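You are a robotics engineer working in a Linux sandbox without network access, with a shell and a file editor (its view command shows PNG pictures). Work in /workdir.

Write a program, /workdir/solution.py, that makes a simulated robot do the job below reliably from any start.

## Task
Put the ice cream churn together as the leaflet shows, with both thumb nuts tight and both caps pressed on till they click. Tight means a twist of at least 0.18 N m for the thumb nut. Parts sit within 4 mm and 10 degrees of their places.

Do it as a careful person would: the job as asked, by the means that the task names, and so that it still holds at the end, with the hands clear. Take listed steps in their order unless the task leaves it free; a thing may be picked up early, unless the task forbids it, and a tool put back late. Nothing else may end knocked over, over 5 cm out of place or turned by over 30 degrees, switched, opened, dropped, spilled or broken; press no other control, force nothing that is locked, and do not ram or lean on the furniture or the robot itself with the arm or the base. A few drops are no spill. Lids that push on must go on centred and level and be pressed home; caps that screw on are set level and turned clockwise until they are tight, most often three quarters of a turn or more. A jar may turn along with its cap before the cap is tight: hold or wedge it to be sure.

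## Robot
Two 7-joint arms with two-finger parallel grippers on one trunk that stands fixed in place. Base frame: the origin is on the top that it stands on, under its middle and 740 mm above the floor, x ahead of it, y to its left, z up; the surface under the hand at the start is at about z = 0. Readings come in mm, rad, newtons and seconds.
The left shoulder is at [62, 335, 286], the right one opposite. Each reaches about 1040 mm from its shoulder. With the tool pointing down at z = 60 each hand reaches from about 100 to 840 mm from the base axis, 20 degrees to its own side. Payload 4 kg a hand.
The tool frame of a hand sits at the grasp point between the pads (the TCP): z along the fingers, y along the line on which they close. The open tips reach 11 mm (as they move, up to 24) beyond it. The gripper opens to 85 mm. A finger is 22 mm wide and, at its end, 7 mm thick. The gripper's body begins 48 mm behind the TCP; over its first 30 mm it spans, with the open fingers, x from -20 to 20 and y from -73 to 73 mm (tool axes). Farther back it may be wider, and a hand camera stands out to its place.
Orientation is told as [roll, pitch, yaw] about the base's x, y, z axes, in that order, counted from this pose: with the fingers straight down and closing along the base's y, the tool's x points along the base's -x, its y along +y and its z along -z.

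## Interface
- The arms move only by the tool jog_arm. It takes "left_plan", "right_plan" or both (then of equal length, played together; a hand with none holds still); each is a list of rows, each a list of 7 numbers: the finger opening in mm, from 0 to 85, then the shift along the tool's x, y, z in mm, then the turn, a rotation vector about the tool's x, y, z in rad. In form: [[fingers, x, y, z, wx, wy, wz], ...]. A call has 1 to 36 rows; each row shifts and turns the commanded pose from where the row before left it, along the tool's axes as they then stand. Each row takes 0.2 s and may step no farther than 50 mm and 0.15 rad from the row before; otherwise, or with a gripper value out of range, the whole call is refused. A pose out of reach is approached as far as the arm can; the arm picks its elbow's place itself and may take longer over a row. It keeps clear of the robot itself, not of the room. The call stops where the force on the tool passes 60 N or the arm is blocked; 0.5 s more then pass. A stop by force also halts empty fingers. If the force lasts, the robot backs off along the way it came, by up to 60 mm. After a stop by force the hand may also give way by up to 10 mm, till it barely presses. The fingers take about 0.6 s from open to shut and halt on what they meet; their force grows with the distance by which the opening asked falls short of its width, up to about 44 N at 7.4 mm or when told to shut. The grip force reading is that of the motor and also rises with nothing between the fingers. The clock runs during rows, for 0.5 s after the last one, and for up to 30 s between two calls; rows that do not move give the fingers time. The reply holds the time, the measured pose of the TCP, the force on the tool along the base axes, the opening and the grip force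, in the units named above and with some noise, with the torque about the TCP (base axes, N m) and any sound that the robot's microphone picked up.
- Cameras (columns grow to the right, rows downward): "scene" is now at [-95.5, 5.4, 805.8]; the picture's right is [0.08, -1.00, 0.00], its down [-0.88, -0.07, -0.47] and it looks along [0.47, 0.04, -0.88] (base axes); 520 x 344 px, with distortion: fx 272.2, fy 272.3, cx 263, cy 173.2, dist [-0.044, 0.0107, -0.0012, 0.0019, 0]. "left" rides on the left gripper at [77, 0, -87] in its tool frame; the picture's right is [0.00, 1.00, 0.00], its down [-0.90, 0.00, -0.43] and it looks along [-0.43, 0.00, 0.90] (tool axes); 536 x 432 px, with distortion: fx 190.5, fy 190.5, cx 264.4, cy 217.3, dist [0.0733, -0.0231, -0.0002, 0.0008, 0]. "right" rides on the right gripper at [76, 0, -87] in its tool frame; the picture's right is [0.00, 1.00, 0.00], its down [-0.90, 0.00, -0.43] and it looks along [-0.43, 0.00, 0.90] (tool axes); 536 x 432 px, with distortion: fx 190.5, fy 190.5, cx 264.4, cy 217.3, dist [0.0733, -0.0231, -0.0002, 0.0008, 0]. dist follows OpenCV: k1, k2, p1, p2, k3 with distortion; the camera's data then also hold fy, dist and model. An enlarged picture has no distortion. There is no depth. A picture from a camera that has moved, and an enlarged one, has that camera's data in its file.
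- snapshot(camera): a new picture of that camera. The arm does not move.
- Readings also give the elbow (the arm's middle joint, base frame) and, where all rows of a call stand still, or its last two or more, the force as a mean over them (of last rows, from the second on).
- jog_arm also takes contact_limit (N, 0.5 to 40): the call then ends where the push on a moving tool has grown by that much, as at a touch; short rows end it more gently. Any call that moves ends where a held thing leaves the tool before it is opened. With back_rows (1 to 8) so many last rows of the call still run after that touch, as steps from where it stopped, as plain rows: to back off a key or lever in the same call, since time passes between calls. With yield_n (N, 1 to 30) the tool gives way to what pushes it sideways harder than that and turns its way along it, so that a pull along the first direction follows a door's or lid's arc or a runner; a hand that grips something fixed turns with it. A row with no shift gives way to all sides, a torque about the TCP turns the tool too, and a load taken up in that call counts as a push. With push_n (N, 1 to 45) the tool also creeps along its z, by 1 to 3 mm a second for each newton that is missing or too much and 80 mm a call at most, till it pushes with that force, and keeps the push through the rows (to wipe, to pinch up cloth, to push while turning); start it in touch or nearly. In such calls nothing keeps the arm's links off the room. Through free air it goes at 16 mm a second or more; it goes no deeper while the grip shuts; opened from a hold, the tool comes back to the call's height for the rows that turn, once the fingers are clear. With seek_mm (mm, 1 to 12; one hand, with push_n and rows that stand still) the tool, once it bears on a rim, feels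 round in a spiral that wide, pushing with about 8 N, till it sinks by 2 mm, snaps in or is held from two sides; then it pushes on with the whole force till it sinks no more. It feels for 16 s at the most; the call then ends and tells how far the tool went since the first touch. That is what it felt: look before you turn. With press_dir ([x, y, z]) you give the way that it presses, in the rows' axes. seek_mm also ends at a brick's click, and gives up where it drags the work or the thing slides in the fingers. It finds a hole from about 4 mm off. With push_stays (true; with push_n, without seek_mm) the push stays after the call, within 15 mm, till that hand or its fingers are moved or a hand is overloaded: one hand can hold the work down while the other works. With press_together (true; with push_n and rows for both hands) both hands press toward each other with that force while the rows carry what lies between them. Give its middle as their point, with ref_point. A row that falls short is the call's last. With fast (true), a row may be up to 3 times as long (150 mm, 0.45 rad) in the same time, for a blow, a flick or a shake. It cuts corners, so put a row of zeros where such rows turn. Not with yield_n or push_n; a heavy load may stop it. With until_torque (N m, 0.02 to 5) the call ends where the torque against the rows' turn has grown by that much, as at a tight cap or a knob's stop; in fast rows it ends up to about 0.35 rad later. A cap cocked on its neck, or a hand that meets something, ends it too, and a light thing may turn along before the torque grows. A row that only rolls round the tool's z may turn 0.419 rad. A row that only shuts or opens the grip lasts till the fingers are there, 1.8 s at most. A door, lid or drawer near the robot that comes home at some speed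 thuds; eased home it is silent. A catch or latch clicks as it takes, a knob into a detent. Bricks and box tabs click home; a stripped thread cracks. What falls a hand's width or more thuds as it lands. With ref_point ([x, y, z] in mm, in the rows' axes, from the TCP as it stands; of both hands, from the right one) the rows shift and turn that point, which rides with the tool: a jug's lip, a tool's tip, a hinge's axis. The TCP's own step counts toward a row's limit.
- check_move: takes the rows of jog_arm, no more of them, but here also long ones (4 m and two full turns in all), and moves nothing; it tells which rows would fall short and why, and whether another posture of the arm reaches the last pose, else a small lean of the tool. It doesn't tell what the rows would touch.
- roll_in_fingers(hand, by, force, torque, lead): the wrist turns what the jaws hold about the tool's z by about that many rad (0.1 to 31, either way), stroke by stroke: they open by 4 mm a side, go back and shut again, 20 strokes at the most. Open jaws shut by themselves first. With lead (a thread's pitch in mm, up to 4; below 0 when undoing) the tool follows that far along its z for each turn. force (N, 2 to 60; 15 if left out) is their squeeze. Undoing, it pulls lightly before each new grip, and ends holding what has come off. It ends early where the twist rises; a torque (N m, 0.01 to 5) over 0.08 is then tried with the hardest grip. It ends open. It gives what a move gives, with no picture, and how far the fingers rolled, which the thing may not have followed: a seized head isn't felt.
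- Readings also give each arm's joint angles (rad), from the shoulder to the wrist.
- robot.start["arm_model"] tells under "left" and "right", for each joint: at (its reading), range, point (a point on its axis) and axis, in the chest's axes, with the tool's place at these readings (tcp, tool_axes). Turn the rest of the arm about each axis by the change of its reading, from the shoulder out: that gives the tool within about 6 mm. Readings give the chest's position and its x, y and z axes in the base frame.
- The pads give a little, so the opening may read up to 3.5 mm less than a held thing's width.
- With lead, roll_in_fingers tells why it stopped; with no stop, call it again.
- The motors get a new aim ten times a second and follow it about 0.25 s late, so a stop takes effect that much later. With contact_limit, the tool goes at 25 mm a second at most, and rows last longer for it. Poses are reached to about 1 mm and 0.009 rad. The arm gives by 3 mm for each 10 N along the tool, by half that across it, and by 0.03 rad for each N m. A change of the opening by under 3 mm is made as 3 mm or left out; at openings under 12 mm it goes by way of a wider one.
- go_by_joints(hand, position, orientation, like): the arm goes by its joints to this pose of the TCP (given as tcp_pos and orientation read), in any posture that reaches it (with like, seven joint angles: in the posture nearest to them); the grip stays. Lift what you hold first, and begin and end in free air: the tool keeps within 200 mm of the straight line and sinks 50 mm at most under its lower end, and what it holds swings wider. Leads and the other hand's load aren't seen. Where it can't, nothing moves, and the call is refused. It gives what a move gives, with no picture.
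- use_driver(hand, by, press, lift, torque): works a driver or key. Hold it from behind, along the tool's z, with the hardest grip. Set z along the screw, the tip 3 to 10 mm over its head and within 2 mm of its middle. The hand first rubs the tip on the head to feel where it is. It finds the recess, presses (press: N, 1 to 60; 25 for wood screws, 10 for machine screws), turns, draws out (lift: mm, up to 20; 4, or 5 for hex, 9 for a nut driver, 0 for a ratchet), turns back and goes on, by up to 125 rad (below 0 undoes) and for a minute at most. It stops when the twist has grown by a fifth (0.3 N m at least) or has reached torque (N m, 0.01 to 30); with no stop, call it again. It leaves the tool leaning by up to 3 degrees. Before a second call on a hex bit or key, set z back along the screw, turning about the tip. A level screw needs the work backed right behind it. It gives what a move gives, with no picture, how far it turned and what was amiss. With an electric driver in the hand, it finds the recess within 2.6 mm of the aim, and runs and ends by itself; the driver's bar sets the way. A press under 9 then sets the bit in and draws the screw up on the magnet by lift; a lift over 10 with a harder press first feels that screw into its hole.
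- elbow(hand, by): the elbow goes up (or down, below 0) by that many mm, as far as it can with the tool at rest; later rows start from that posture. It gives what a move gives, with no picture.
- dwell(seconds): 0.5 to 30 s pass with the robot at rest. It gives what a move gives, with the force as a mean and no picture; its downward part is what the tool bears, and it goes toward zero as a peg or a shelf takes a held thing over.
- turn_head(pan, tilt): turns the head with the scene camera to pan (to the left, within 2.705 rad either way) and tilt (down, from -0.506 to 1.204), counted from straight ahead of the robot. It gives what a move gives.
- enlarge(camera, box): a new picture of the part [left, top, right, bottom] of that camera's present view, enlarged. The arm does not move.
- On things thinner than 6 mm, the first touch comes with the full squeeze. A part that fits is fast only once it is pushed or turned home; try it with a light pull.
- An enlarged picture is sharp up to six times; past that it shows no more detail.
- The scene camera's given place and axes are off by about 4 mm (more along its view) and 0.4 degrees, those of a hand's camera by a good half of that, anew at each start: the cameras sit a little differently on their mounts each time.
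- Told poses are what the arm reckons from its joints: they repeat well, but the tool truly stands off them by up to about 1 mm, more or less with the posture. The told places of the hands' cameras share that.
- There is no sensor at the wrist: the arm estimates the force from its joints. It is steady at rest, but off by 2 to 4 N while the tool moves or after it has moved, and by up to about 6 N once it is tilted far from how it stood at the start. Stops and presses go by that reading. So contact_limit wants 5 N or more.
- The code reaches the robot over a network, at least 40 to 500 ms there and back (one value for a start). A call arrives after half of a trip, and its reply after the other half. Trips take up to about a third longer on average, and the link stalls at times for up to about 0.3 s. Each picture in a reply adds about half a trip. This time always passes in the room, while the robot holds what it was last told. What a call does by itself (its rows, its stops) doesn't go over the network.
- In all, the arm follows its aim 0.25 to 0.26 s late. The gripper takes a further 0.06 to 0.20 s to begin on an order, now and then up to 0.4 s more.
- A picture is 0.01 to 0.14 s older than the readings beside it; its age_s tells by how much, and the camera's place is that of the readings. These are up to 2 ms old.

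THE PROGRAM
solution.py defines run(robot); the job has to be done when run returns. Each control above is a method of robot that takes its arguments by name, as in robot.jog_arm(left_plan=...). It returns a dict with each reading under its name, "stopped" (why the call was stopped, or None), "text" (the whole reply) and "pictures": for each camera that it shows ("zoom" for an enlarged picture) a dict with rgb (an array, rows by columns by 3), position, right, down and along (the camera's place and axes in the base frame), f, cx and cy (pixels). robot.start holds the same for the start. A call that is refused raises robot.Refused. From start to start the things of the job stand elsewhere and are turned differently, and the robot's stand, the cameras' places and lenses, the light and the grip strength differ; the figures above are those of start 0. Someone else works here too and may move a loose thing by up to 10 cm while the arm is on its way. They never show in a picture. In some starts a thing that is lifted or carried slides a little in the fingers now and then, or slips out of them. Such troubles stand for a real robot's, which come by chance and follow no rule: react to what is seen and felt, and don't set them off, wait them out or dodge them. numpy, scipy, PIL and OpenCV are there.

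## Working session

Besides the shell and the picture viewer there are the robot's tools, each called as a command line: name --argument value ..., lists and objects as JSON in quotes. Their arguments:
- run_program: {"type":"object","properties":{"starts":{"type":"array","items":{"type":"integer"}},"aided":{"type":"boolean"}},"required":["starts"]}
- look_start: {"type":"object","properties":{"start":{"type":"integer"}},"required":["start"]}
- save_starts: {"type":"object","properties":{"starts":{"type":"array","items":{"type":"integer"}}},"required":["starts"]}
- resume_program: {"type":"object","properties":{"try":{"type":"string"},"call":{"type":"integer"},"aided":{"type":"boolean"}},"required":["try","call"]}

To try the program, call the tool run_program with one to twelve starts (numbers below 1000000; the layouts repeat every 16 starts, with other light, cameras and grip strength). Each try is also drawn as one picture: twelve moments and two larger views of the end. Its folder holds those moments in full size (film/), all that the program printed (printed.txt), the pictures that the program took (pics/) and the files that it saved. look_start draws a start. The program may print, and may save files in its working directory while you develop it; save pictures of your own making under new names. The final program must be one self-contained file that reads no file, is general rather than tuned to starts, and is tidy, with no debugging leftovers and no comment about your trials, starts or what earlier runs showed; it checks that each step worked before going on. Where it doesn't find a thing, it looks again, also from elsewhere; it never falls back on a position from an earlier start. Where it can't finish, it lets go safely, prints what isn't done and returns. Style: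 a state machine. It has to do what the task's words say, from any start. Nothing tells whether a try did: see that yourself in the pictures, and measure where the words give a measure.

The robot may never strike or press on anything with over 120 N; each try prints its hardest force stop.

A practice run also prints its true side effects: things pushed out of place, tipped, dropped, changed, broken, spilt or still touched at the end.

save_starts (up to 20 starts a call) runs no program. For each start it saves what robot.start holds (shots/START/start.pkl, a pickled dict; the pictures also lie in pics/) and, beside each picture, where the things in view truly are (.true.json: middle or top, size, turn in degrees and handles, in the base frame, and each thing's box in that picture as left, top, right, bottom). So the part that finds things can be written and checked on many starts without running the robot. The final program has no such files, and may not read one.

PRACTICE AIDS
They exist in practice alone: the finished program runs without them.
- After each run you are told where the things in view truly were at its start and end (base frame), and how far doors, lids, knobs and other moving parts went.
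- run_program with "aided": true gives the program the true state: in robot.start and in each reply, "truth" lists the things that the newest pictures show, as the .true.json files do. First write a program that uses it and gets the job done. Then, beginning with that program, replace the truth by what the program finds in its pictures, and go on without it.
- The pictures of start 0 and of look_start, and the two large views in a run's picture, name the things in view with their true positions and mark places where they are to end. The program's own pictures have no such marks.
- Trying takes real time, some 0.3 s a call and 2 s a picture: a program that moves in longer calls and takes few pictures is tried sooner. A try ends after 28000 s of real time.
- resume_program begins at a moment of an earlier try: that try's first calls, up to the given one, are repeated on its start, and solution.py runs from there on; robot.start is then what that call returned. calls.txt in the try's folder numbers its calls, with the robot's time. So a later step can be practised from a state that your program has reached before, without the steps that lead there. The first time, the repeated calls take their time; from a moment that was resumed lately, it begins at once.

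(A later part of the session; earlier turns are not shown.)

```bash
cd /workdir && cat src/d_parts.py src/f_find.py
```

```text
# ---------------------------------------------------------------------------------- parts

ROUND = np.pi / 12
TALL, LEAFLET_TOP, RACK_TOP, RACK_HOLE, RACK_PEGS = 2000.0, 265.0, 22.0, -80.0, (25.0, 85.0)
LEAST_LEAN, MOST_LEAN = -0.88, 1.06

# Colours against the table's: the logs of brightness, red / green and blue / green, and how much
# the brightness counts.
RED, BLUE, BRASS = (-0.25, 0.65, 0.18, 0.15), (-0.2, -0.53, 0.69, 0.15), (-0.1, 0.0, -0.42, 0.08)
STEEL, WHITE, BLACK = (0.2, -0.23, 0.26, 0.04), (0.48, -0.2, 0.23, 0.15), (-0.6, -0.22, 0.26, 0.2)
WALNUT, BEECH = (-0.43, 0.19, -0.18, 0.2), (0.33, -0.1, 0.04, 0.2)


class Hold:
    """A way to pinch a part: the tool's pose in the part's frame, how wide the part is there and
    how far it reaches up between the fingers."""

    def __init__(self, tool, width, depth):
        self.tool, self.width, self.depth = tool, width, depth
        self.opening = max(width + 12.0, 22.0)


class Rest:
    """One way in which a part lies still.

    `lie` is the part's pose in a level frame under it, its foot. It looks the same when the foot
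    turns by `period`. Fingers that close along the foot's y take it `width` apart at `pinches`.
    """

    def __init__(self, lie, period, width=0, pinches=(), tips_into=None):
        self.lie, self.period, self.width, self.pinches, self.tips_into = lie, period, width, pinches, tips_into

    def turns(self, foot):
        """The part's poses on this foot that cannot be told apart."""
        return [turned @ self.lie for turned in turns_of(foot, self.period)]


def on_side(height, middle, width, pinches, spin=0.0, period=2 * np.pi):
    """The rest of a part that is spun about its axis and then laid down with its top toward +x."""
    lie = pose(UP * height, (0, np.pi / 2, 0)) @ upright(0, 0, 0, spin) @ pose(np.negative(middle))
    return [Rest(lie, period, width, pinches)]


def on_side_or_head(radius, height, pinch):
    side, = on_side(radius, UP * height / 2, 2 * radius, [UP * pinch])
    return [side, Rest(pose(UP * height, (0, np.pi, 0)), ROUND, 2 * radius, [UP * pinch], side)]


class Kind:
    """What is known beforehand about one sort of thing.

    `discs` (x, y, radius, top) cover its bulk. It looks the same after a turn by `period`.
    While it stands, the fingers take it `width` apart, with their tips `tips` above its underside
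    and `depth` below the top of what they pinch. `spots` are the ways to take it so: (x, y, the
    side that the hand's camera is on). `toppled` are its other rests.
    """

    def __init__(self, name, shape, colour, discs, period, width=0, tips=0, depth=0, spots=((0, 0, 0),),
                 toppled=()):
        self.name, self.shape, self.colour, self.period = name, shape, colour, period
        self.discs = np.array(discs, float)
        self.width, self.tips, self.depth, self.spots = width, tips, depth, spots
        self.standing = Rest(np.eye(4), period)
        self.rests = [self.standing, *toppled]
        self.height = self.discs[:, 3].max()
        rims = np.array([(x, y, top) + radius * heading(angle) for x, y, radius, top in self.discs
                         for angle in np.arange(12) * np.pi / 6])
        self.corners = np.concatenate([rims, rims * (1, 1, 0), self.discs[:, :3] * (1, 1, 0)])

    def holds(self, lean):
        """The holds on the standing part with the tool at this lean."""
        sideways = 7 * np.clip(lean / 0.3, -1, 1)
        height = self.tips + 11 * abs(np.sin(lean))
        holds = [Hold(tool_pose((x, y, height) + sideways * heading(facing), facing, lean)
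                      @ pose((0, 0, -fingertip(self.width))), self.width, self.depth) for x, y, facing in self.spots]
        taller = self.discs[self.discs[:, 3] > self.tips + self.depth + 2]
        return [hold for hold in holds if clearance(apply(hold.tool, gripper_hull(hold.opening)), taller) > 3]

    def moving_holds(self, source, target):
        """The holds with which the part can be picked up from one rest and put down in another."""
        if source is self.standing:
            return [hold for lean in LEANS for hold in self.holds(lean)]
        leans = (0, 0.35, -0.35) if source is target else np.arange(-5, 7) * np.pi / 18
        tools = [inverse(source.lie) @ tool_pose(apply(source.lie, pinch), facing, lean)
                 for pinch in source.pinches for facing in (0, np.pi) for lean in leans]
        return [deepest_hold(tool, source, target) for tool in tools
                if LEAST_LEAN < facing_and_lean(target.lie @ tool)[1] < MOST_LEAN]


def deepest_hold(tool, source, target):
    """The hold whose pads best cover the tool's point while their corners stay above the table."""
    def merit(tip):
        corners = apply(tool, [tip + (11, 0, 0), tip - (11, 0, 0)])
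        drop = max(0.0, 0.5 - apply(target.lie, corners)[:, 2].min())
        if apply(source.lie, corners)[:, 2].min() < 0.5 or drop > 5:
            return -np.inf
        return min(tip[2], 11 - abs(tip[0])) + 0.1 * tip[2] - 0.4 * drop

    tip = max((np.array([x, 0, z]) for x in np.arange(-9, 9.1, 1) for z in np.arange(-3, 13, 0.5)), key=merit)
    return Hold(tool @ pose(tip - UP * fingertip(source.width)), source.width, tip[2] + 20)


def leaflet_point(x, z):
    return x, z / 1.8 - 96, z


LEANS = (0.0, 0.2, -0.2, 0.4, -0.4, 0.6, -0.6)
LEAFLET = Kind("leaflet", None, WHITE, [(x, y, 8.5, min(LEAFLET_TOP, 1.8 * (y + 106)))
                                        for x in np.linspace(-204, 204, 35) for y in np.linspace(-90, 90, 16)],
               2 * np.pi)
RACK = Kind("rack", rack_shape(), BEECH, [(x, y, 12, RACK_TOP) for x in np.linspace(-121, 121, 17)
                                          for y in (-20, 0, 20)] + [(x, 0, 5, 68) for x in RACK_PEGS], np.pi)
TUB = Kind("tub", tub_shape(), RED, [(0, 0, 89, TUB_RIM)] + [
    disc for x in (-100, 100) for disc in ((x, 0, 19, EAR_TOP), (x, 0, 5, STUD_TOP))], np.pi)
CAN = Kind("cream can", can_shape(), STEEL, [(0, 0, 50, 106)], ROUND, 4, 82, 24, [(0, -48, 0), (0, 48, 0)],
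           on_side(50, (0, 0, 53), 4, [(0, -48, 96), (0, 48, 96)]))
DASHER = Kind("dasher", dasher_shape(), STEEL, [(0, 0, 5, SHAFT_TOP)] + [
    disc for x in (-1, 1) for disc in ((x * 32, 0, 6, 80), (x * 37, 0, 9, 34), (x * 18, 0, 9, 34))],
    np.pi, 5, 140, 26, toppled=on_side(5.6, (0, 0, 70), 10, [(0, 0, 126)], np.pi / 2))
SCRAPER = Kind("scraper", scraper_shape(), BEECH, [(-5, 0, 8, 57), (5, 0, 8, 57)], np.pi, 12, 42, 15, [(-2, 0, 0)],
               on_side(6, (0, 0, 28.5), 22, [(0, 0, 38)], np.pi / 2, np.pi)
               + on_side(11, (0, 0, 28.5), 12, [(0, 0, 38)], 0, np.pi))
LID = Kind("lid", lid_shape(), STEEL, [(0, 0, 52, 10), (0, 0, 15, 25)], ROUND, 30, 12.5, 12.5)
BRIDGE = Kind("bridge", bridge_shape(), RED, [(x, 0, 21.5 - 0.08 * abs(x), 10) for x in np.linspace(-99, 99, 13)],
              np.pi, 42, 0.3, 9.7)
COLLAR = Kind("collar", collar_shape(), WHITE, [(0, 0, 13, 8)], ROUND, 26, 0.2, 7.8,
              toppled=on_side(13, (0, 0, 4), 26, [(0, 0, 6)], 0, np.pi))
NUT = Kind("thumb nut", nut_shape(), BRASS, [(0, 0, 13, 16)], ROUND, 26, 3, 13, toppled=on_side_or_head(13, 16, 11))
CRANK = Kind("crank arm", crank_shape(), RED, [(x, 0, 13 - x / 22, CRANK_TOP) for x in (0, 17, 33, 50, 66)]
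             + [(PIN_OFFSET, 0, 4, PIN_TOP)], 2 * np.pi, 25, 1.5, 13.5,
             [(x, 0, facing) for x in (4, 19, 34) for facing in (0, np.pi)],
             on_side(11.5, (33, 0, 15), 8, [(PIN_OFFSET, 0, 46)], 1.525)
             + on_side(11.5, (33, 0, 15), 8, [(PIN_OFFSET, 0, 46)], -1.525))
SHAFT_CAP = Kind("shaft cap", shaft_cap_shape(), BLACK, [(0, 0, 11, 18)], ROUND, 22, 0.5, 17.5,
                 toppled=on_side_or_head(11, 17.5, 7.5))
GRIP = Kind("crank grip", grip_shape(), WALNUT, [(0, 0, 14, 50)], ROUND, 28, 14, 36,
            toppled=on_side(14, (0, 0, 25), 28, [(0, 0, 25)], 0, np.pi))
GRIP_CAP = Kind("grip cap", grip_cap_shape(), BLUE, [(0, 0, 8, 16)], ROUND, 16, 0.4, 15.6,
                toppled=on_side_or_head(8, 15.5, 6))


class Part:
    """One thing on the table, where it was last seen and how it lay."""

    def __init__(self, kind, place, rest=None):
        self.kind, self.place, self.rest = kind, place, rest or kind.standing
        self.fitted, self.misses = False, []

    @property
    def foot(self):
        return self.place @ inverse(self.rest.lie)

    def corners(self):
        return apply(self.place, self.kind.corners)

    def discs(self):
        discs = self.kind.discs
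        if self.rest is self.kind.standing:
            tops = apply(self.place, discs[:, [0, 1, 3]])
            return np.c_[tops[:, :2], discs[:, 2], tops[:, 2]]
        middles = np.array([(*apply(self.place, (x, y, z)), radius) for x, y, radius, top in discs
                            for z in np.linspace(0, top, int(top / radius) + 2)])
        return np.c_[middles[:, [0, 1, 3]], middles[:, 2] + middles[:, 3] * np.sin(lean_of(self.place))]


def turns_of(place, period):
    return [place @ upright(0, 0, 0, yaw) for yaw in np.arange(0, 2 * np.pi - 1e-6, period)]


def between_pads(in_hand, hold):
    """A part's pose in the tool's frame, once the closing fingers have centred and squared it."""
    centred = inverse(hold.tool)
    centred[[0, 2], 3] = in_hand[[0, 2], 3]
    return centred


def near(discs, points, within):
    """Those discs that may lie within so many mm of the points."""
    low, high = points[:, :2].min(0), points[:, :2].max(0)
    return discs[np.linalg.norm(discs[:, :2] - np.clip(discs[:, :2], low, high), axis=1) < discs[:, 2] + within]


def level_gaps(points, discs):
    return np.hypot(points[:, :1] - discs[:, 0], points[:, 1:2] - discs[:, 1]) - discs[:, 2]


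def clearance(points, discs):
    """How far the points stay beside or above the discs, up to 60 mm."""
    discs = near(discs, points, 60)
    return np.maximum(level_gaps(points, discs), points[:, 2:] - discs[:, 3]).min(initial=60)


def headroom(points, discs, beside):
    """How far the points stay above the table and above those discs that they come near."""
    discs = near(discs, points, beside)
    close = level_gaps(points, discs) < np.where(discs[:, 3] < TALL, beside, 0)
    return (points[:, 2] - np.where(close, discs[:, 3], 0.0).max(1, initial=0)).min()


# ---------------------------------------------------------------------------------- finding things

def tints(rgb):
    """The logs of brightness, red / green and blue / green."""
    logs = np.log(rgb.astype(np.float32) + 8)
    return np.stack([logs.mean(-1), logs[..., 0] - logs[..., 1], logs[..., 2] - logs[..., 1]], -1)


def wood_tint(view, points):
    """The tint of the table's wood, from points of which most lie on it."""
    pixels = view.project(points)
    found = tints(sample(view.rgb, pixels[view.covers(pixels)]))
    return np.median(found[found[:, 1] >= np.median(found[:, 1])], axis=0) if len(found) else np.zeros(3)


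def level_grid(half_x, half_y, step):
    x, y = np.meshgrid(spaced(half_x, step), spaced(half_y, step))
    return np.c_[x.ravel(), y.ravel(), np.zeros(x.size)]


class Table:
    """The outline of the table's top, from pictures taken above the robot's stand."""

    def __init__(self, views):
        points, step = level_grid(1300, 1300, 8), 8
        wooden = np.zeros(len(points), bool)
        for view in views:
            pixels = view.project(points)
            tint = tints(sample(cv2.blur(view.rgb, (3, 3)), pixels)) - wood_tint(view, level_grid(250, 250, 10))
            wooden |= view.covers(pixels) & (tint[:, 1] > -0.16) & (tint[:, 2] < 0.06)
        side = int(np.sqrt(len(points)))
        solid = cv2.morphologyEx(wooden.reshape(side, side).astype(np.uint8), cv2.MORPH_OPEN, np.ones((3, 3)))
        _, labels, sizes, _ = cv2.connectedComponentsWithStats(solid)
        points = points[labels.ravel() == 1 + sizes[1:, cv2.CC_STAT_AREA].argmax()]
        points = points + np.random.default_rng(0).uniform(-step / 2, step / 2, points.shape) * (1, 1, 0)
        bins = spaced(1900, step)

        def profiles(yaw):
            return [np.histogram(points @ heading(yaw + turn), bins)[0] for turn in (0, np.pi / 2)]

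        yaw = max(np.arange(0, np.pi / 2, 0.01),
                  key=lambda yaw: sum(((counts[2:] - counts[:-2]) ** 2).sum() for counts in profiles(yaw)))
        ends = np.array([bins[np.flatnonzero(counts > 0.3 * counts.max())[[0, -1]] + (0, 1)]
                         for counts in profiles(yaw)])
        self.frame, self.half = upright(0, 0, 0, yaw) @ pose((*ends.mean(1), 0)), np.ptp(ends, axis=1) / 2

    def grid(self, step, margin=0.0):
        """Points all over the top that lie at least `margin` mm from its edge."""
        return apply(self.frame, level_grid(*(self.half - margin), step))

    def inside(self, points):
        """How far from the edge the points lie over the top."""
        return (self.half - np.abs(apply(inverse(self.frame), points)[..., :2])).min(-1)


def pattern(kind, rest):
    """Points in the foot's frame at which a thing shows its colour, and points round it that do not."""
    if kind is LEAFLET:
        paper = [leaflet_point(x, z) for x in (-200, -102, 0, 102, 200) for z in (6, 45, 80, 120, 160, 200, 235)]
        drawings = [leaflet_point(x, z) for x in (-152, -51, 51, 152) for z in (38, 112, 186)]
        table = [(x, -114, 0) for x in np.linspace(-200, 200, 12)]
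        beside = [leaflet_point(x, z) for x in (-226, 226) for z in (0, 30, 60, 90)]
        return np.array(paper), np.array(drawings + table + beside)
    if kind is TUB:
        ears = np.array([(x, 0, 135) for x in (-100, 100)])
        return tuple(np.array([ear + size * heading(k * np.pi / 3) for ear in ears for k in range(6)])
                     for size in (8, 32))
    discs = kind.discs[kind.discs[:, 2] > 4]
    inside = apply(rest.lie, [(x, y, top * share) + 0.65 * radius * heading(np.pi * (k / 2 + share))
                              for x, y, radius, top in discs for share in (0.45, 0.7, 0.95) for k in range(4)])
    corners = apply(rest.lie, kind.corners)
    low = corners[corners[:, 2] <= inside[:, 2].max() + 10]
    margin = 5 + 0.25 * inside[:, 2].max()
    ring = cv2.convexHull(np.float32([point + margin * heading(k * np.pi / 4)[:2] for point in low[:, :2]
                                      for k in range(8)]))[:, 0]
    ring = np.r_[ring, ring[:1]]
    length = np.r_[0, np.linalg.norm(np.diff(ring, axis=0), axis=1).cumsum()]
    along = np.linspace(0, length[-1], 20, endpoint=False)
    outside = np.c_[np.interp(along, length, ring[:, 0]), np.interp(along, length, ring[:, 1]),
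                    np.full(20, inside[:, 2].mean())]
    return inside[np.linspace(0, len(inside) - 1, 24).astype(int)], outside


class Sight:
    """A whole picture of the table, in which things are told by their colours.

    `zoom(points, margin)` takes an enlarged picture with the same camera.
    """

    def __init__(self, view, zoom, table, robot_bodies):
        self.view, self.zoom, self.table = view, zoom, table
        self.wood = wood_tint(view, table.grid(15, 40))
        self.tints = tints(cv2.GaussianBlur(view.rgb, (0, 0), 0.6)) - self.wood
        self.robot_mask = self.mask(robot_bodies)

    def mask(self, bodies):
        """A picture that is 0 where one of the convex bodies shows, and 1 elsewhere."""
        mask = np.ones(self.view.rgb.shape[:2], np.float32)
        for points in bodies:
            points = apply(inverse(self.view.camera), points)
            pixels = self.view.pixels(points[points[:, 2] > 20]).clip(-3000, 3000)
            if len(pixels) > 2:
                cv2.fillConvexPoly(mask, cv2.convexHull(pixels.round().astype(np.int32)), 0)
        return mask

    def likeness(self, colour):
        """How far each pixel has gone from the table's colour to this one, from 0 to 1."""
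        weights = np.float32([colour[3], 1, 1])
        tint, aim = self.tints * weights, np.float32(colour[:3]) * weights
        share = tint @ aim / (aim @ aim)
        aside = np.linalg.norm(tint - share[..., None] * aim, axis=-1)
        return share.clip(0, 1) * np.exp(-0.5 * (aside / (0.04 + 0.2 * np.linalg.norm(aim))) ** 2)

    def read(self, image, points):
        pixels = self.view.project(points)
        return sample(image, pixels)[..., 0] * self.view.covers(pixels)

    def scores(self, images, points, feet):
        """How well a pattern stands out on each of the feet, from -1 to 1."""
        means = [np.concatenate([self.read(image, marks @ some[:, :3, :3].transpose(0, 2, 1) + some[:, None, :3, 3])
                                 .mean(1) for some in np.array_split(feet, len(feet) // 5000 + 1)])
                 for image, marks in zip(images, points)]
        return means[0] - 0.8 * means[1]

    def likely_feet(self, kind, rest, known, count, height=0.0):
        """(score, foot) of the places that look most like the thing and not like a known one."""
        alike, points = self.likeness(kind.colour), pattern(kind, rest)
        images = alike * self.robot_mask * self.mask(part.corners() for part in known), alike
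        size = np.linalg.norm(points[0][:, :2], axis=1).max()
        step = float(np.clip(size / 8, 3, 6))
        grid, feet = self.table.grid(step, -20) + UP * height, []
        for yaw in np.arange(0, rest.period - 1e-6, max(2 * step / size, ROUND / 3)):
            probes = apply(upright(0, 0, 0, yaw), points[0][::6])
            kept = grid[self.read(images[0], grid[:, None] + probes).mean(1) > 0.25]
            feet.append(np.tile(upright(0, 0, 0, yaw), (len(kept), 1, 1)))
            feet[-1][:, :3, 3] = kept
        feet = np.concatenate(feet)
        scores = self.scores(images, points, feet) if len(feet) else np.zeros(0)
        return [(scores[k], feet[k]) for k in peaks(feet, scores, count, max(size, 20)) if scores[k] > 0.15]


def find_leaflet(sights, table):
    """The leaflet's pose: where the pattern of its paper and drawings shows best."""
    points = pattern(LEAFLET, LEAFLET.standing)
    likenesses = [(sight, sight.likeness(LEAFLET.colour)) for sight in sights]

    def best(feet, blur):
        scores = sum(sight.scores([cv2.GaussianBlur(alike * mask + (1 - mask) * 0.5, (0, 0), blur)] * 2, points, feet)
                     for sight, alike in likenesses for mask in [sight.robot_mask])
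        return [(scores[k], feet[k]) for k in peaks(feet, scores, 4, 40)]

    feet = np.array([upright(*point, yaw) for point in table.grid(20, 70) for yaw in np.arange(0, 6.28, 0.1)])
    refined = [best(spread_out([foot @ upright(0, 0, 0, yaw) for yaw in spaced(0.12, 0.02)], 28, 4), 0.8)[0]
               for _, foot in best(feet, 2.5)]
    return max(refined, key=lambda found: found[0])


def fit_part(kind, rest, views, foot, extent, swing, screens=(), sway=1e-4):
    """The part that best explains the edges near a foot, and the share of its edges that show."""
    swing = 0 if rest.period == ROUND else swing
    spread = (1, 1, 0.1, sway, sway, 0.03 if swing else 1e-4)
    place, share = max((settle_on_edges(kind.shape, views, found @ rest.lie, spread, screens, found)
                        for found in level_search(kind.shape, views, foot, rest.lie, extent, swing, screens)),
                       key=lambda fit: fit[1])
    return Part(kind, place, rest), share
```

```bash
cd /workdir && cat src/e_hand.py
```

```text
# ---------------------------------------------------------------------------------- hands

ROW_SHIFT, ROW_TURN, ROWS_PER_CALL = 46.0, 0.14, 36
UPPER_ARM, FOREARM, WRIST_BACK = 421.0, 314.0, 310.0
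NEAREST, FARTHEST, WRIST_BEND, WRIST_TWIST = 252.0, 724.0, 1.97, 2.75
MAST, ELBOW_ASIDE = (-10.0, 0.0), [-1.4, 0.59, -1.32, 1.12, 0.58, 1.82, -0.47]


class Trouble(Exception):
    """A step did not go as it should."""


class Hand:
    """One arm with its gripper and camera, and the part that it holds, if any."""

    def __init__(self, robot, name, hands):
        self.robot, self.name, self.hands = robot, name, hands
        self.side, self.caps_home = 1 if name == "left" else -1, 0
        self.read(robot.start)
        self.shoulder = np.add(robot.start["chest position"], robot.start["arm_model"][name]["point"][1])
        self.aim, self.opening = self.tool.copy(), 85.0
        self.lens = View(robot.start["pictures"][name])
        self.mount, self.calibrated = inverse(self.tool) @ self.lens.camera, False
        self.load, self.in_hand, self.misreading, self.parked = None, None, None, False
        self.rest = self.from_polar((0.75 * self.side, 440, 410, 0, 0))

    # Readings and orders

    def read(self, reply):
        self.tool = np.eye(4)
        self.tool[:3, :3] = Rotation.from_euler("xyz", reply[self.name + "_orientation"]).as_matrix()
        self.tool = shifted(self.tool @ TOOL_DOWN, reply[self.name + "_tcp_pos"])
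        self.gap = reply[self.name + "_finger_gap"]
        self.force = np.array(reply[self.name + "_wrist_force"])
        self.joints = np.array(reply[self.name + "_joint angles"])
        self.elbow = np.array(reply[self.name + "_elbow"])
        sounds = " ".join(re.findall(r"heard: (.*)", reply["text"]))
        self.caps_home += sounds.count("snap") + sounds.count("click") - sounds.count("pop")

    def call(self, control, **arguments):
        reply = getattr(self.robot, control)(**arguments)
        for hand in self.hands.values():
            hand.read(reply)
        return reply

    def grips(self):
        """Whether the fingers are as far apart as the part that they should hold is wide."""
        width = self.load.kind.width
        return max(width - 4, width / 2) < self.gap < width + 3

    def plan(self, poses):
        rows, last = [], self.aim
        for target in poses:
            step = inverse(last) @ target
            rows.append([float(value) for value in (self.opening, *step[:3, 3], *turn_of(step))])
            last = target
        return {self.name + "_plan": rows}

    def follow(self, poses, **options):
        """Move through poses that lie at most one row apart. Returns why it stopped early, if it did."""
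        for first in range(0, len(poses), ROWS_PER_CALL):
            rows = poses[first:first + ROWS_PER_CALL]
            reply = self.call("jog_arm", **self.plan(rows), **options)
            stop = reply["stopped"] or ("out of reach" if "out of reach" in reply["text"] else None)
            self.aim = self.tool.copy() if stop else rows[-1]
            if self.load and ("left the tool" in reply["text"] or not self.grips()):
                raise Trouble(f"the {self.load.kind.name} slipped out of the {self.name} hand")
            if stop:
                return stop
        return None

    def move(self, poses):
        """Move through free air and come to rest."""
        stop = self.follow(poses + poses[-1:] * 2)
        if stop:
            raise Trouble(f"the {self.name} hand was stopped: {stop}")
        lag = inverse(self.tool) @ self.aim
        if np.linalg.norm(lag[:3, 3]) > 1.8 or np.linalg.norm(turn_of(lag)) > 0.015:
            self.aim = self.tool.copy()

    def straight(self, target, step=ROW_SHIFT, start=None):
        start = self.aim if start is None else start
        shift, turn = target[:3, 3] - start[:3, 3], turn_of(inverse(start) @ target)
        count = max(1, int(np.ceil(max(np.linalg.norm(shift) / step, np.linalg.norm(turn) / ROW_TURN))))
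        return [shifted(start @ pose(turn=turn * k / count), shift * k / count) for k in range(1, count + 1)]

    def go(self, target, step=20.0):
        self.move(self.straight(target, step))

    def go_exactly(self, target, point, tolerance=0.3):
        """Come down onto a pose until a point, given in the tool's frame, is right at its place."""
        aim = target
        for attempt in range(4):
            above = raised(aim, 4)
            self.move(self.straight(above, 12) + [above] + self.straight(aim, 2, above))
            miss = apply(target, point) - apply(self.tool, point)
            if np.linalg.norm(miss[:2]) < tolerance * (1 + 0.3 * attempt) and abs(miss[2]) < 1:
                break
            aim = shifted(self.aim, 0.8 * miss)

    def lower(self, z, step, limit):
        """Go straight down until the tool is at a height or touches something. Returns why it stopped."""
        return self.follow(self.straight(raised(self.aim, z - self.tool[2, 3]), step), contact_limit=limit)

    def set_fingers(self, opening):
        self.opening = float(opening)
        self.follow([self.aim] * 3)

    def bring(self, place):
        """Bring the held part exactly to a pose."""
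        self.go_exactly(place @ inverse(self.in_hand), self.in_hand[:3, 3])

    def load_place(self):
        return self.tool @ self.in_hand

    def lowest(self):
        """The height of the held part's underside, or of the finger tips if they reach lower."""
        return min(self.load_place()[2, 3], apply(self.tool, UP * fingertip(self.gap))[2])

    def let_go(self):
        """Open the fingers a little and draw them up, clear of the part."""
        kind, self.load = self.load.kind, None
        self.set_fingers(kind.width + 10)
        self.go(raised(self.aim, kind.depth + 38), 10)

    def roll(self, by, force, torque):
        """Turn what lies between the fingers clockwise. Returns how far, and whether it turned hard."""
        reply = self.call("roll_in_fingers", hand=self.name, by=by, force=force, torque=torque, lead=THREAD_PITCH)
        self.aim, self.opening = self.tool.copy(), float(self.gap)
        return reply["fingers rolled"], "twist" in reply["text"] or "too hard" in reply["text"]

    # Reach

    def polar(self, tool):
        """Bearing and distance from the shoulder, height, the camera's side against that bearing, lean."""
        offset = tool[:2, 3] - self.shoulder[:2]
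        bearing = np.arctan2(offset[1], offset[0])
        facing = np.arctan2(-tool[0, 1], tool[1, 1]) + np.pi
        lean = np.arctan2(tool[:3, 2] @ heading(facing), -tool[2, 2])
        return np.array([bearing, np.linalg.norm(offset), tool[2, 3], wrap(facing - bearing), lean])

    def from_polar(self, values):
        bearing, distance, z, twist, lean = values
        point = self.shoulder * (1, 1, 0) + distance * heading(bearing) + UP * z
        return tool_pose(point, bearing + twist, lean)

    def wrist_offset(self, tool):
        return apply(tool, (0, 0, -WRIST_BACK)) - self.shoulder

    def highest_elbow(self, tool):
        """Where the elbow is, counted from the shoulder, when it stands as high as it can."""
        wrist = self.wrist_offset(tool)
        span = np.linalg.norm(wrist)
        along = (span ** 2 + UPPER_ARM ** 2 - FOREARM ** 2) / (2 * span)
        upward = UP - wrist * wrist[2] / span ** 2
        upward /= max(np.linalg.norm(upward), 1e-6)
        return wrist * along / span + upward * np.sqrt(max(UPPER_ARM ** 2 - along ** 2, 0))

    def spare_reach(self, tool):
        """Roughly how many mm the pose lies within the arm's range."""
        wrist = self.wrist_offset(tool)
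        span = np.linalg.norm(wrist)
        bend = np.arccos(np.clip((wrist - self.highest_elbow(tool)) @ tool[:3, 2] / FOREARM, -1, 1))
        return min(span - NEAREST, FARTHEST - span, 300 * (WRIST_BEND - bend), np.hypot(*wrist[:2]) - 110)

    def effort(self, poses, hull, discs):
        """How awkward it is to take these poses among the discs; infinite where it cannot be done."""
        reach = min(self.spare_reach(tool) for tool in poses)
        twist = abs(self.polar(poses[0])[3])
        if reach < 0 or twist > WRIST_TWIST:
            return np.inf
        room = min(clearance(apply(tool, hull), discs) for tool in poses)
        if room < 2:
            return np.inf
        return 40 / (reach + 10) + 20 / room + 0.15 * twist ** 2 + max(0.0, 80 - self.passes_mast(poses[0])) / 8

    def passes_mast(self, tool):
        """How far the arm passes by the middle of the robot's mast, seen from above."""
        wrist, mast = self.wrist_offset(tool)[:2], MAST - self.shoulder[:2]
        return np.linalg.norm(mast - wrist * np.clip(mast @ wrist / (wrist @ wrist), 0, 1))

    # Travel

    def hull(self):
        if self.load is None:
            return gripper_hull(self.opening)
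        return np.concatenate([gripper_hull(self.gap), apply(self.in_hand, self.load.kind.hull)])

    def within_reach(self, station):
        """The station, moved toward or away from the shoulder as far as the arm's range asks."""
        station = station.copy()
        for _ in range(30):
            tool = self.from_polar(station)
            if self.spare_reach(tool) >= 0:
                break
            station[1] += 6 if np.linalg.norm(self.wrist_offset(tool)) < 480 else -6
        return station

    def leg(self, first, last, bulge=0.0):
        """Poses from one station to another, starting and ending gently."""
        change = last - first
        length = np.linalg.norm([change[0] * max(first[1], last[1]), change[1], change[2]]) + 2 * abs(bulge)
        turn = abs(change[0] + change[3]) + abs(change[4])
        rows = max(length / (0.8 * ROW_SHIFT), turn / (0.9 * ROW_TURN))
        if rows < 0.02:
            return []
        speeds = np.r_[0.3, 0.7, np.ones(int(max(np.ceil(rows) - 2, 0))), 0.7, 0.3]
        poses = []
        for share in np.cumsum(speeds) / speeds.sum():
            station = first + share * change + (0, bulge * np.sin(np.pi * share), 0, 0, 0)
            poses.append(self.from_polar(self.within_reach(station)))
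        return poses

    def routes(self, goal, discs, hull=None, start=None):
        """Ways up, round the shoulder and down to the goal that keep clear of the discs, best first."""
        hull = self.hull() if hull is None else hull
        first, last = self.polar(self.aim if start is None else start), self.polar(goal)
        if start is None and abs(first[3]) > 2:
            first[3] = abs(first[3]) * np.sign(-self.side * self.joints[6])
        for beside, above in ((100, 30), (50, 25), (20, 15)):
            for bulge in (0, -90, 90, -180, 180):
                top_first, top_last = first.copy(), last.copy()
                top_first[2] = top_last[2] = max(first[2], last[2])
                for _ in range(4):
                    across = self.leg(top_first, top_last, bulge) or [self.from_polar(top_first)]
                    lack = above - min(headroom(apply(tool, hull), discs, beside) for tool in across)
                    if lack < 1 or lack > 500:
                        break
                    top_first[2] = top_last[2] = top_first[2] + lack
                poses = self.leg(first, top_first) + across + self.leg(top_last, last)
                if lack < 1 and all(self.spare_reach(tool) >= 0 and clearance(apply(tool, hull), discs) > 1
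                                    for tool in poses[2:]):
                    yield self.in_rows(poses + [goal], start)

    def in_rows(self, poses, start=None):
        rows = [self.aim if start is None else start]
        for target in poses:
            rows += self.straight(target, start=rows[-1])
        return rows[1:]

    def can_follow(self, poses):
        """Ask the robot whether the arm gets through the poses."""
        picks = np.unique(np.linspace(0, len(poses) - 1, ROWS_PER_CALL).astype(int))
        try:
            reply = self.robot.check_move(**self.plan([poses[k] for k in picks]))
        except self.robot.Refused:
            return False
        return "every row is in reach" in reply["text"]

    def checked_route(self, goal, discs, onward=()):
        """The best way to the goal that the arm can follow and go on from, or None."""
        return next((poses for poses in islice(self.routes(goal, discs), 4)
                     if self.can_follow(poses + list(onward))), None)

    def posture(self, tool):
        """The joint angles that give the pose with the elbow up."""
        bearing, _, _, twist, _ = self.polar(tool)
        elbow = self.highest_elbow(tool)
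        upper, fore = (np.arctan2(link @ heading(bearing), link[2])
                       for link in (elbow, self.wrist_offset(tool) - elbow))
        return [-self.side * bearing, upper, 0, fore - upper, 0, np.pi - fore, -self.side * twist]

    def set_posture(self, joints):
        orientation = Rotation.from_matrix((self.rest @ TOOL_DOWN)[:3, :3]).as_euler("xyz")
        self.call("go_by_joints", hand=self.name, position=self.rest[:3, 3].tolist(),
                  orientation=orientation.tolist(), like=[float(angle) for angle in joints])
        self.aim = self.tool.copy()

    def withdraw(self, discs):
        """Go to the rest pose or, where no way leads there, at least high up."""
        if not self.parked:
            station = self.polar(self.aim)
            high = self.within_reach(np.r_[station[:2], self.rest[2, 3], station[3:]])
            self.follow(self.checked_route(self.rest, discs) or self.in_rows(self.leg(station, high)))
            if self.tool[2, 3] < LEAFLET_TOP + 75:
                raise Trouble(f"the {self.name} hand does not get up")

    def park(self, discs):
        """Rest with the elbow turned aside, out of the other arm's way."""
        if not self.parked:
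            self.withdraw(discs)
            self.set_posture(ELBOW_ASIDE)
            self.parked = True

    def get_ready(self, discs):
        """Bring the elbow back up if it is parked or has wandered off."""
        if self.parked or abs(self.joints[2]) > 1.0 or lean_of(self.tool) > 0.7:
            self.withdraw(discs)
            self.set_posture(self.posture(self.rest))
            self.parked = False

    def raise_elbow(self):
        lack = self.shoulder[2] + self.highest_elbow(self.tool)[2] - self.elbow[2]
        if lack > 15 and self.passes_mast(self.tool) > 110:
            self.call("elbow", hand=self.name, by=float(lack))
            self.move([self.aim])

    def travel(self, goal, discs):
        poses = self.checked_route(goal, discs)
        if poses is None:
            raise Trouble(f"the {self.name} hand has no free way")
        self.move(poses)
        self.raise_elbow()

    def rise(self, discs):
        """Go straight up, as far as the arm can, until hand and load are above what lies under them."""
        self.aim = self.tool.copy()
        lack = 20 - headroom(apply(self.tool, self.hull()), discs[discs[:, 3] < TALL], 1)
        self.follow(self.straight(raised(self.aim, max(lack, 15)), 10))

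    # Looking

    def bodies(self):
        """Convex sets of points that cover the arm and its hand."""
        joints = [self.shoulder - (0, 0, 160), self.shoulder, self.elbow, apply(self.tool, (0, 0, -WRIST_BACK)),
                  apply(self.tool, (0, 0, -130))]
        bodies = [np.r_[start + 55 * BALL, end + 55 * BALL] for start, end in zip(joints, joints[1:])]
        return bodies + [apply(self.tool, corners) for corners in gripper_blocks(self.gap)]

    def view(self, picture):
        return View(picture, self.tool.copy(), self.gap, self.mount)

    def snapshot(self):
        return self.view(self.robot.snapshot(camera=self.name)["pictures"][self.name])

    def close_up(self, points, margin):
        """An enlarged picture of the points with a margin in mm round them."""
        points = apply(inverse(self.tool @ self.mount), np.atleast_2d(points))
        pixels = self.lens.pixels(points)
        box = frame_round(self.lens, pixels, margin * self.lens.focal[0] / max(points[:, 2].min(), 50))
        return self.view(self.robot.enlarge(camera=self.name, box=box)["pictures"]["zoom"])


def frame_round(lens, pixels, margin):
    """A box of the picture's own proportions that holds the pixels."""
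    size = np.array(lens.rgb.shape[1::-1], float)
    low, high = np.clip([pixels.min(0) - margin, pixels.max(0) + margin], 0, size)
    extent = size * np.clip(((high - low) / size).max(), 1 / 6, 1)
    corner = np.clip((low + high - extent) / 2, 0, size - extent)
    return [int(value) for value in (*corner, *(corner + extent))]
```

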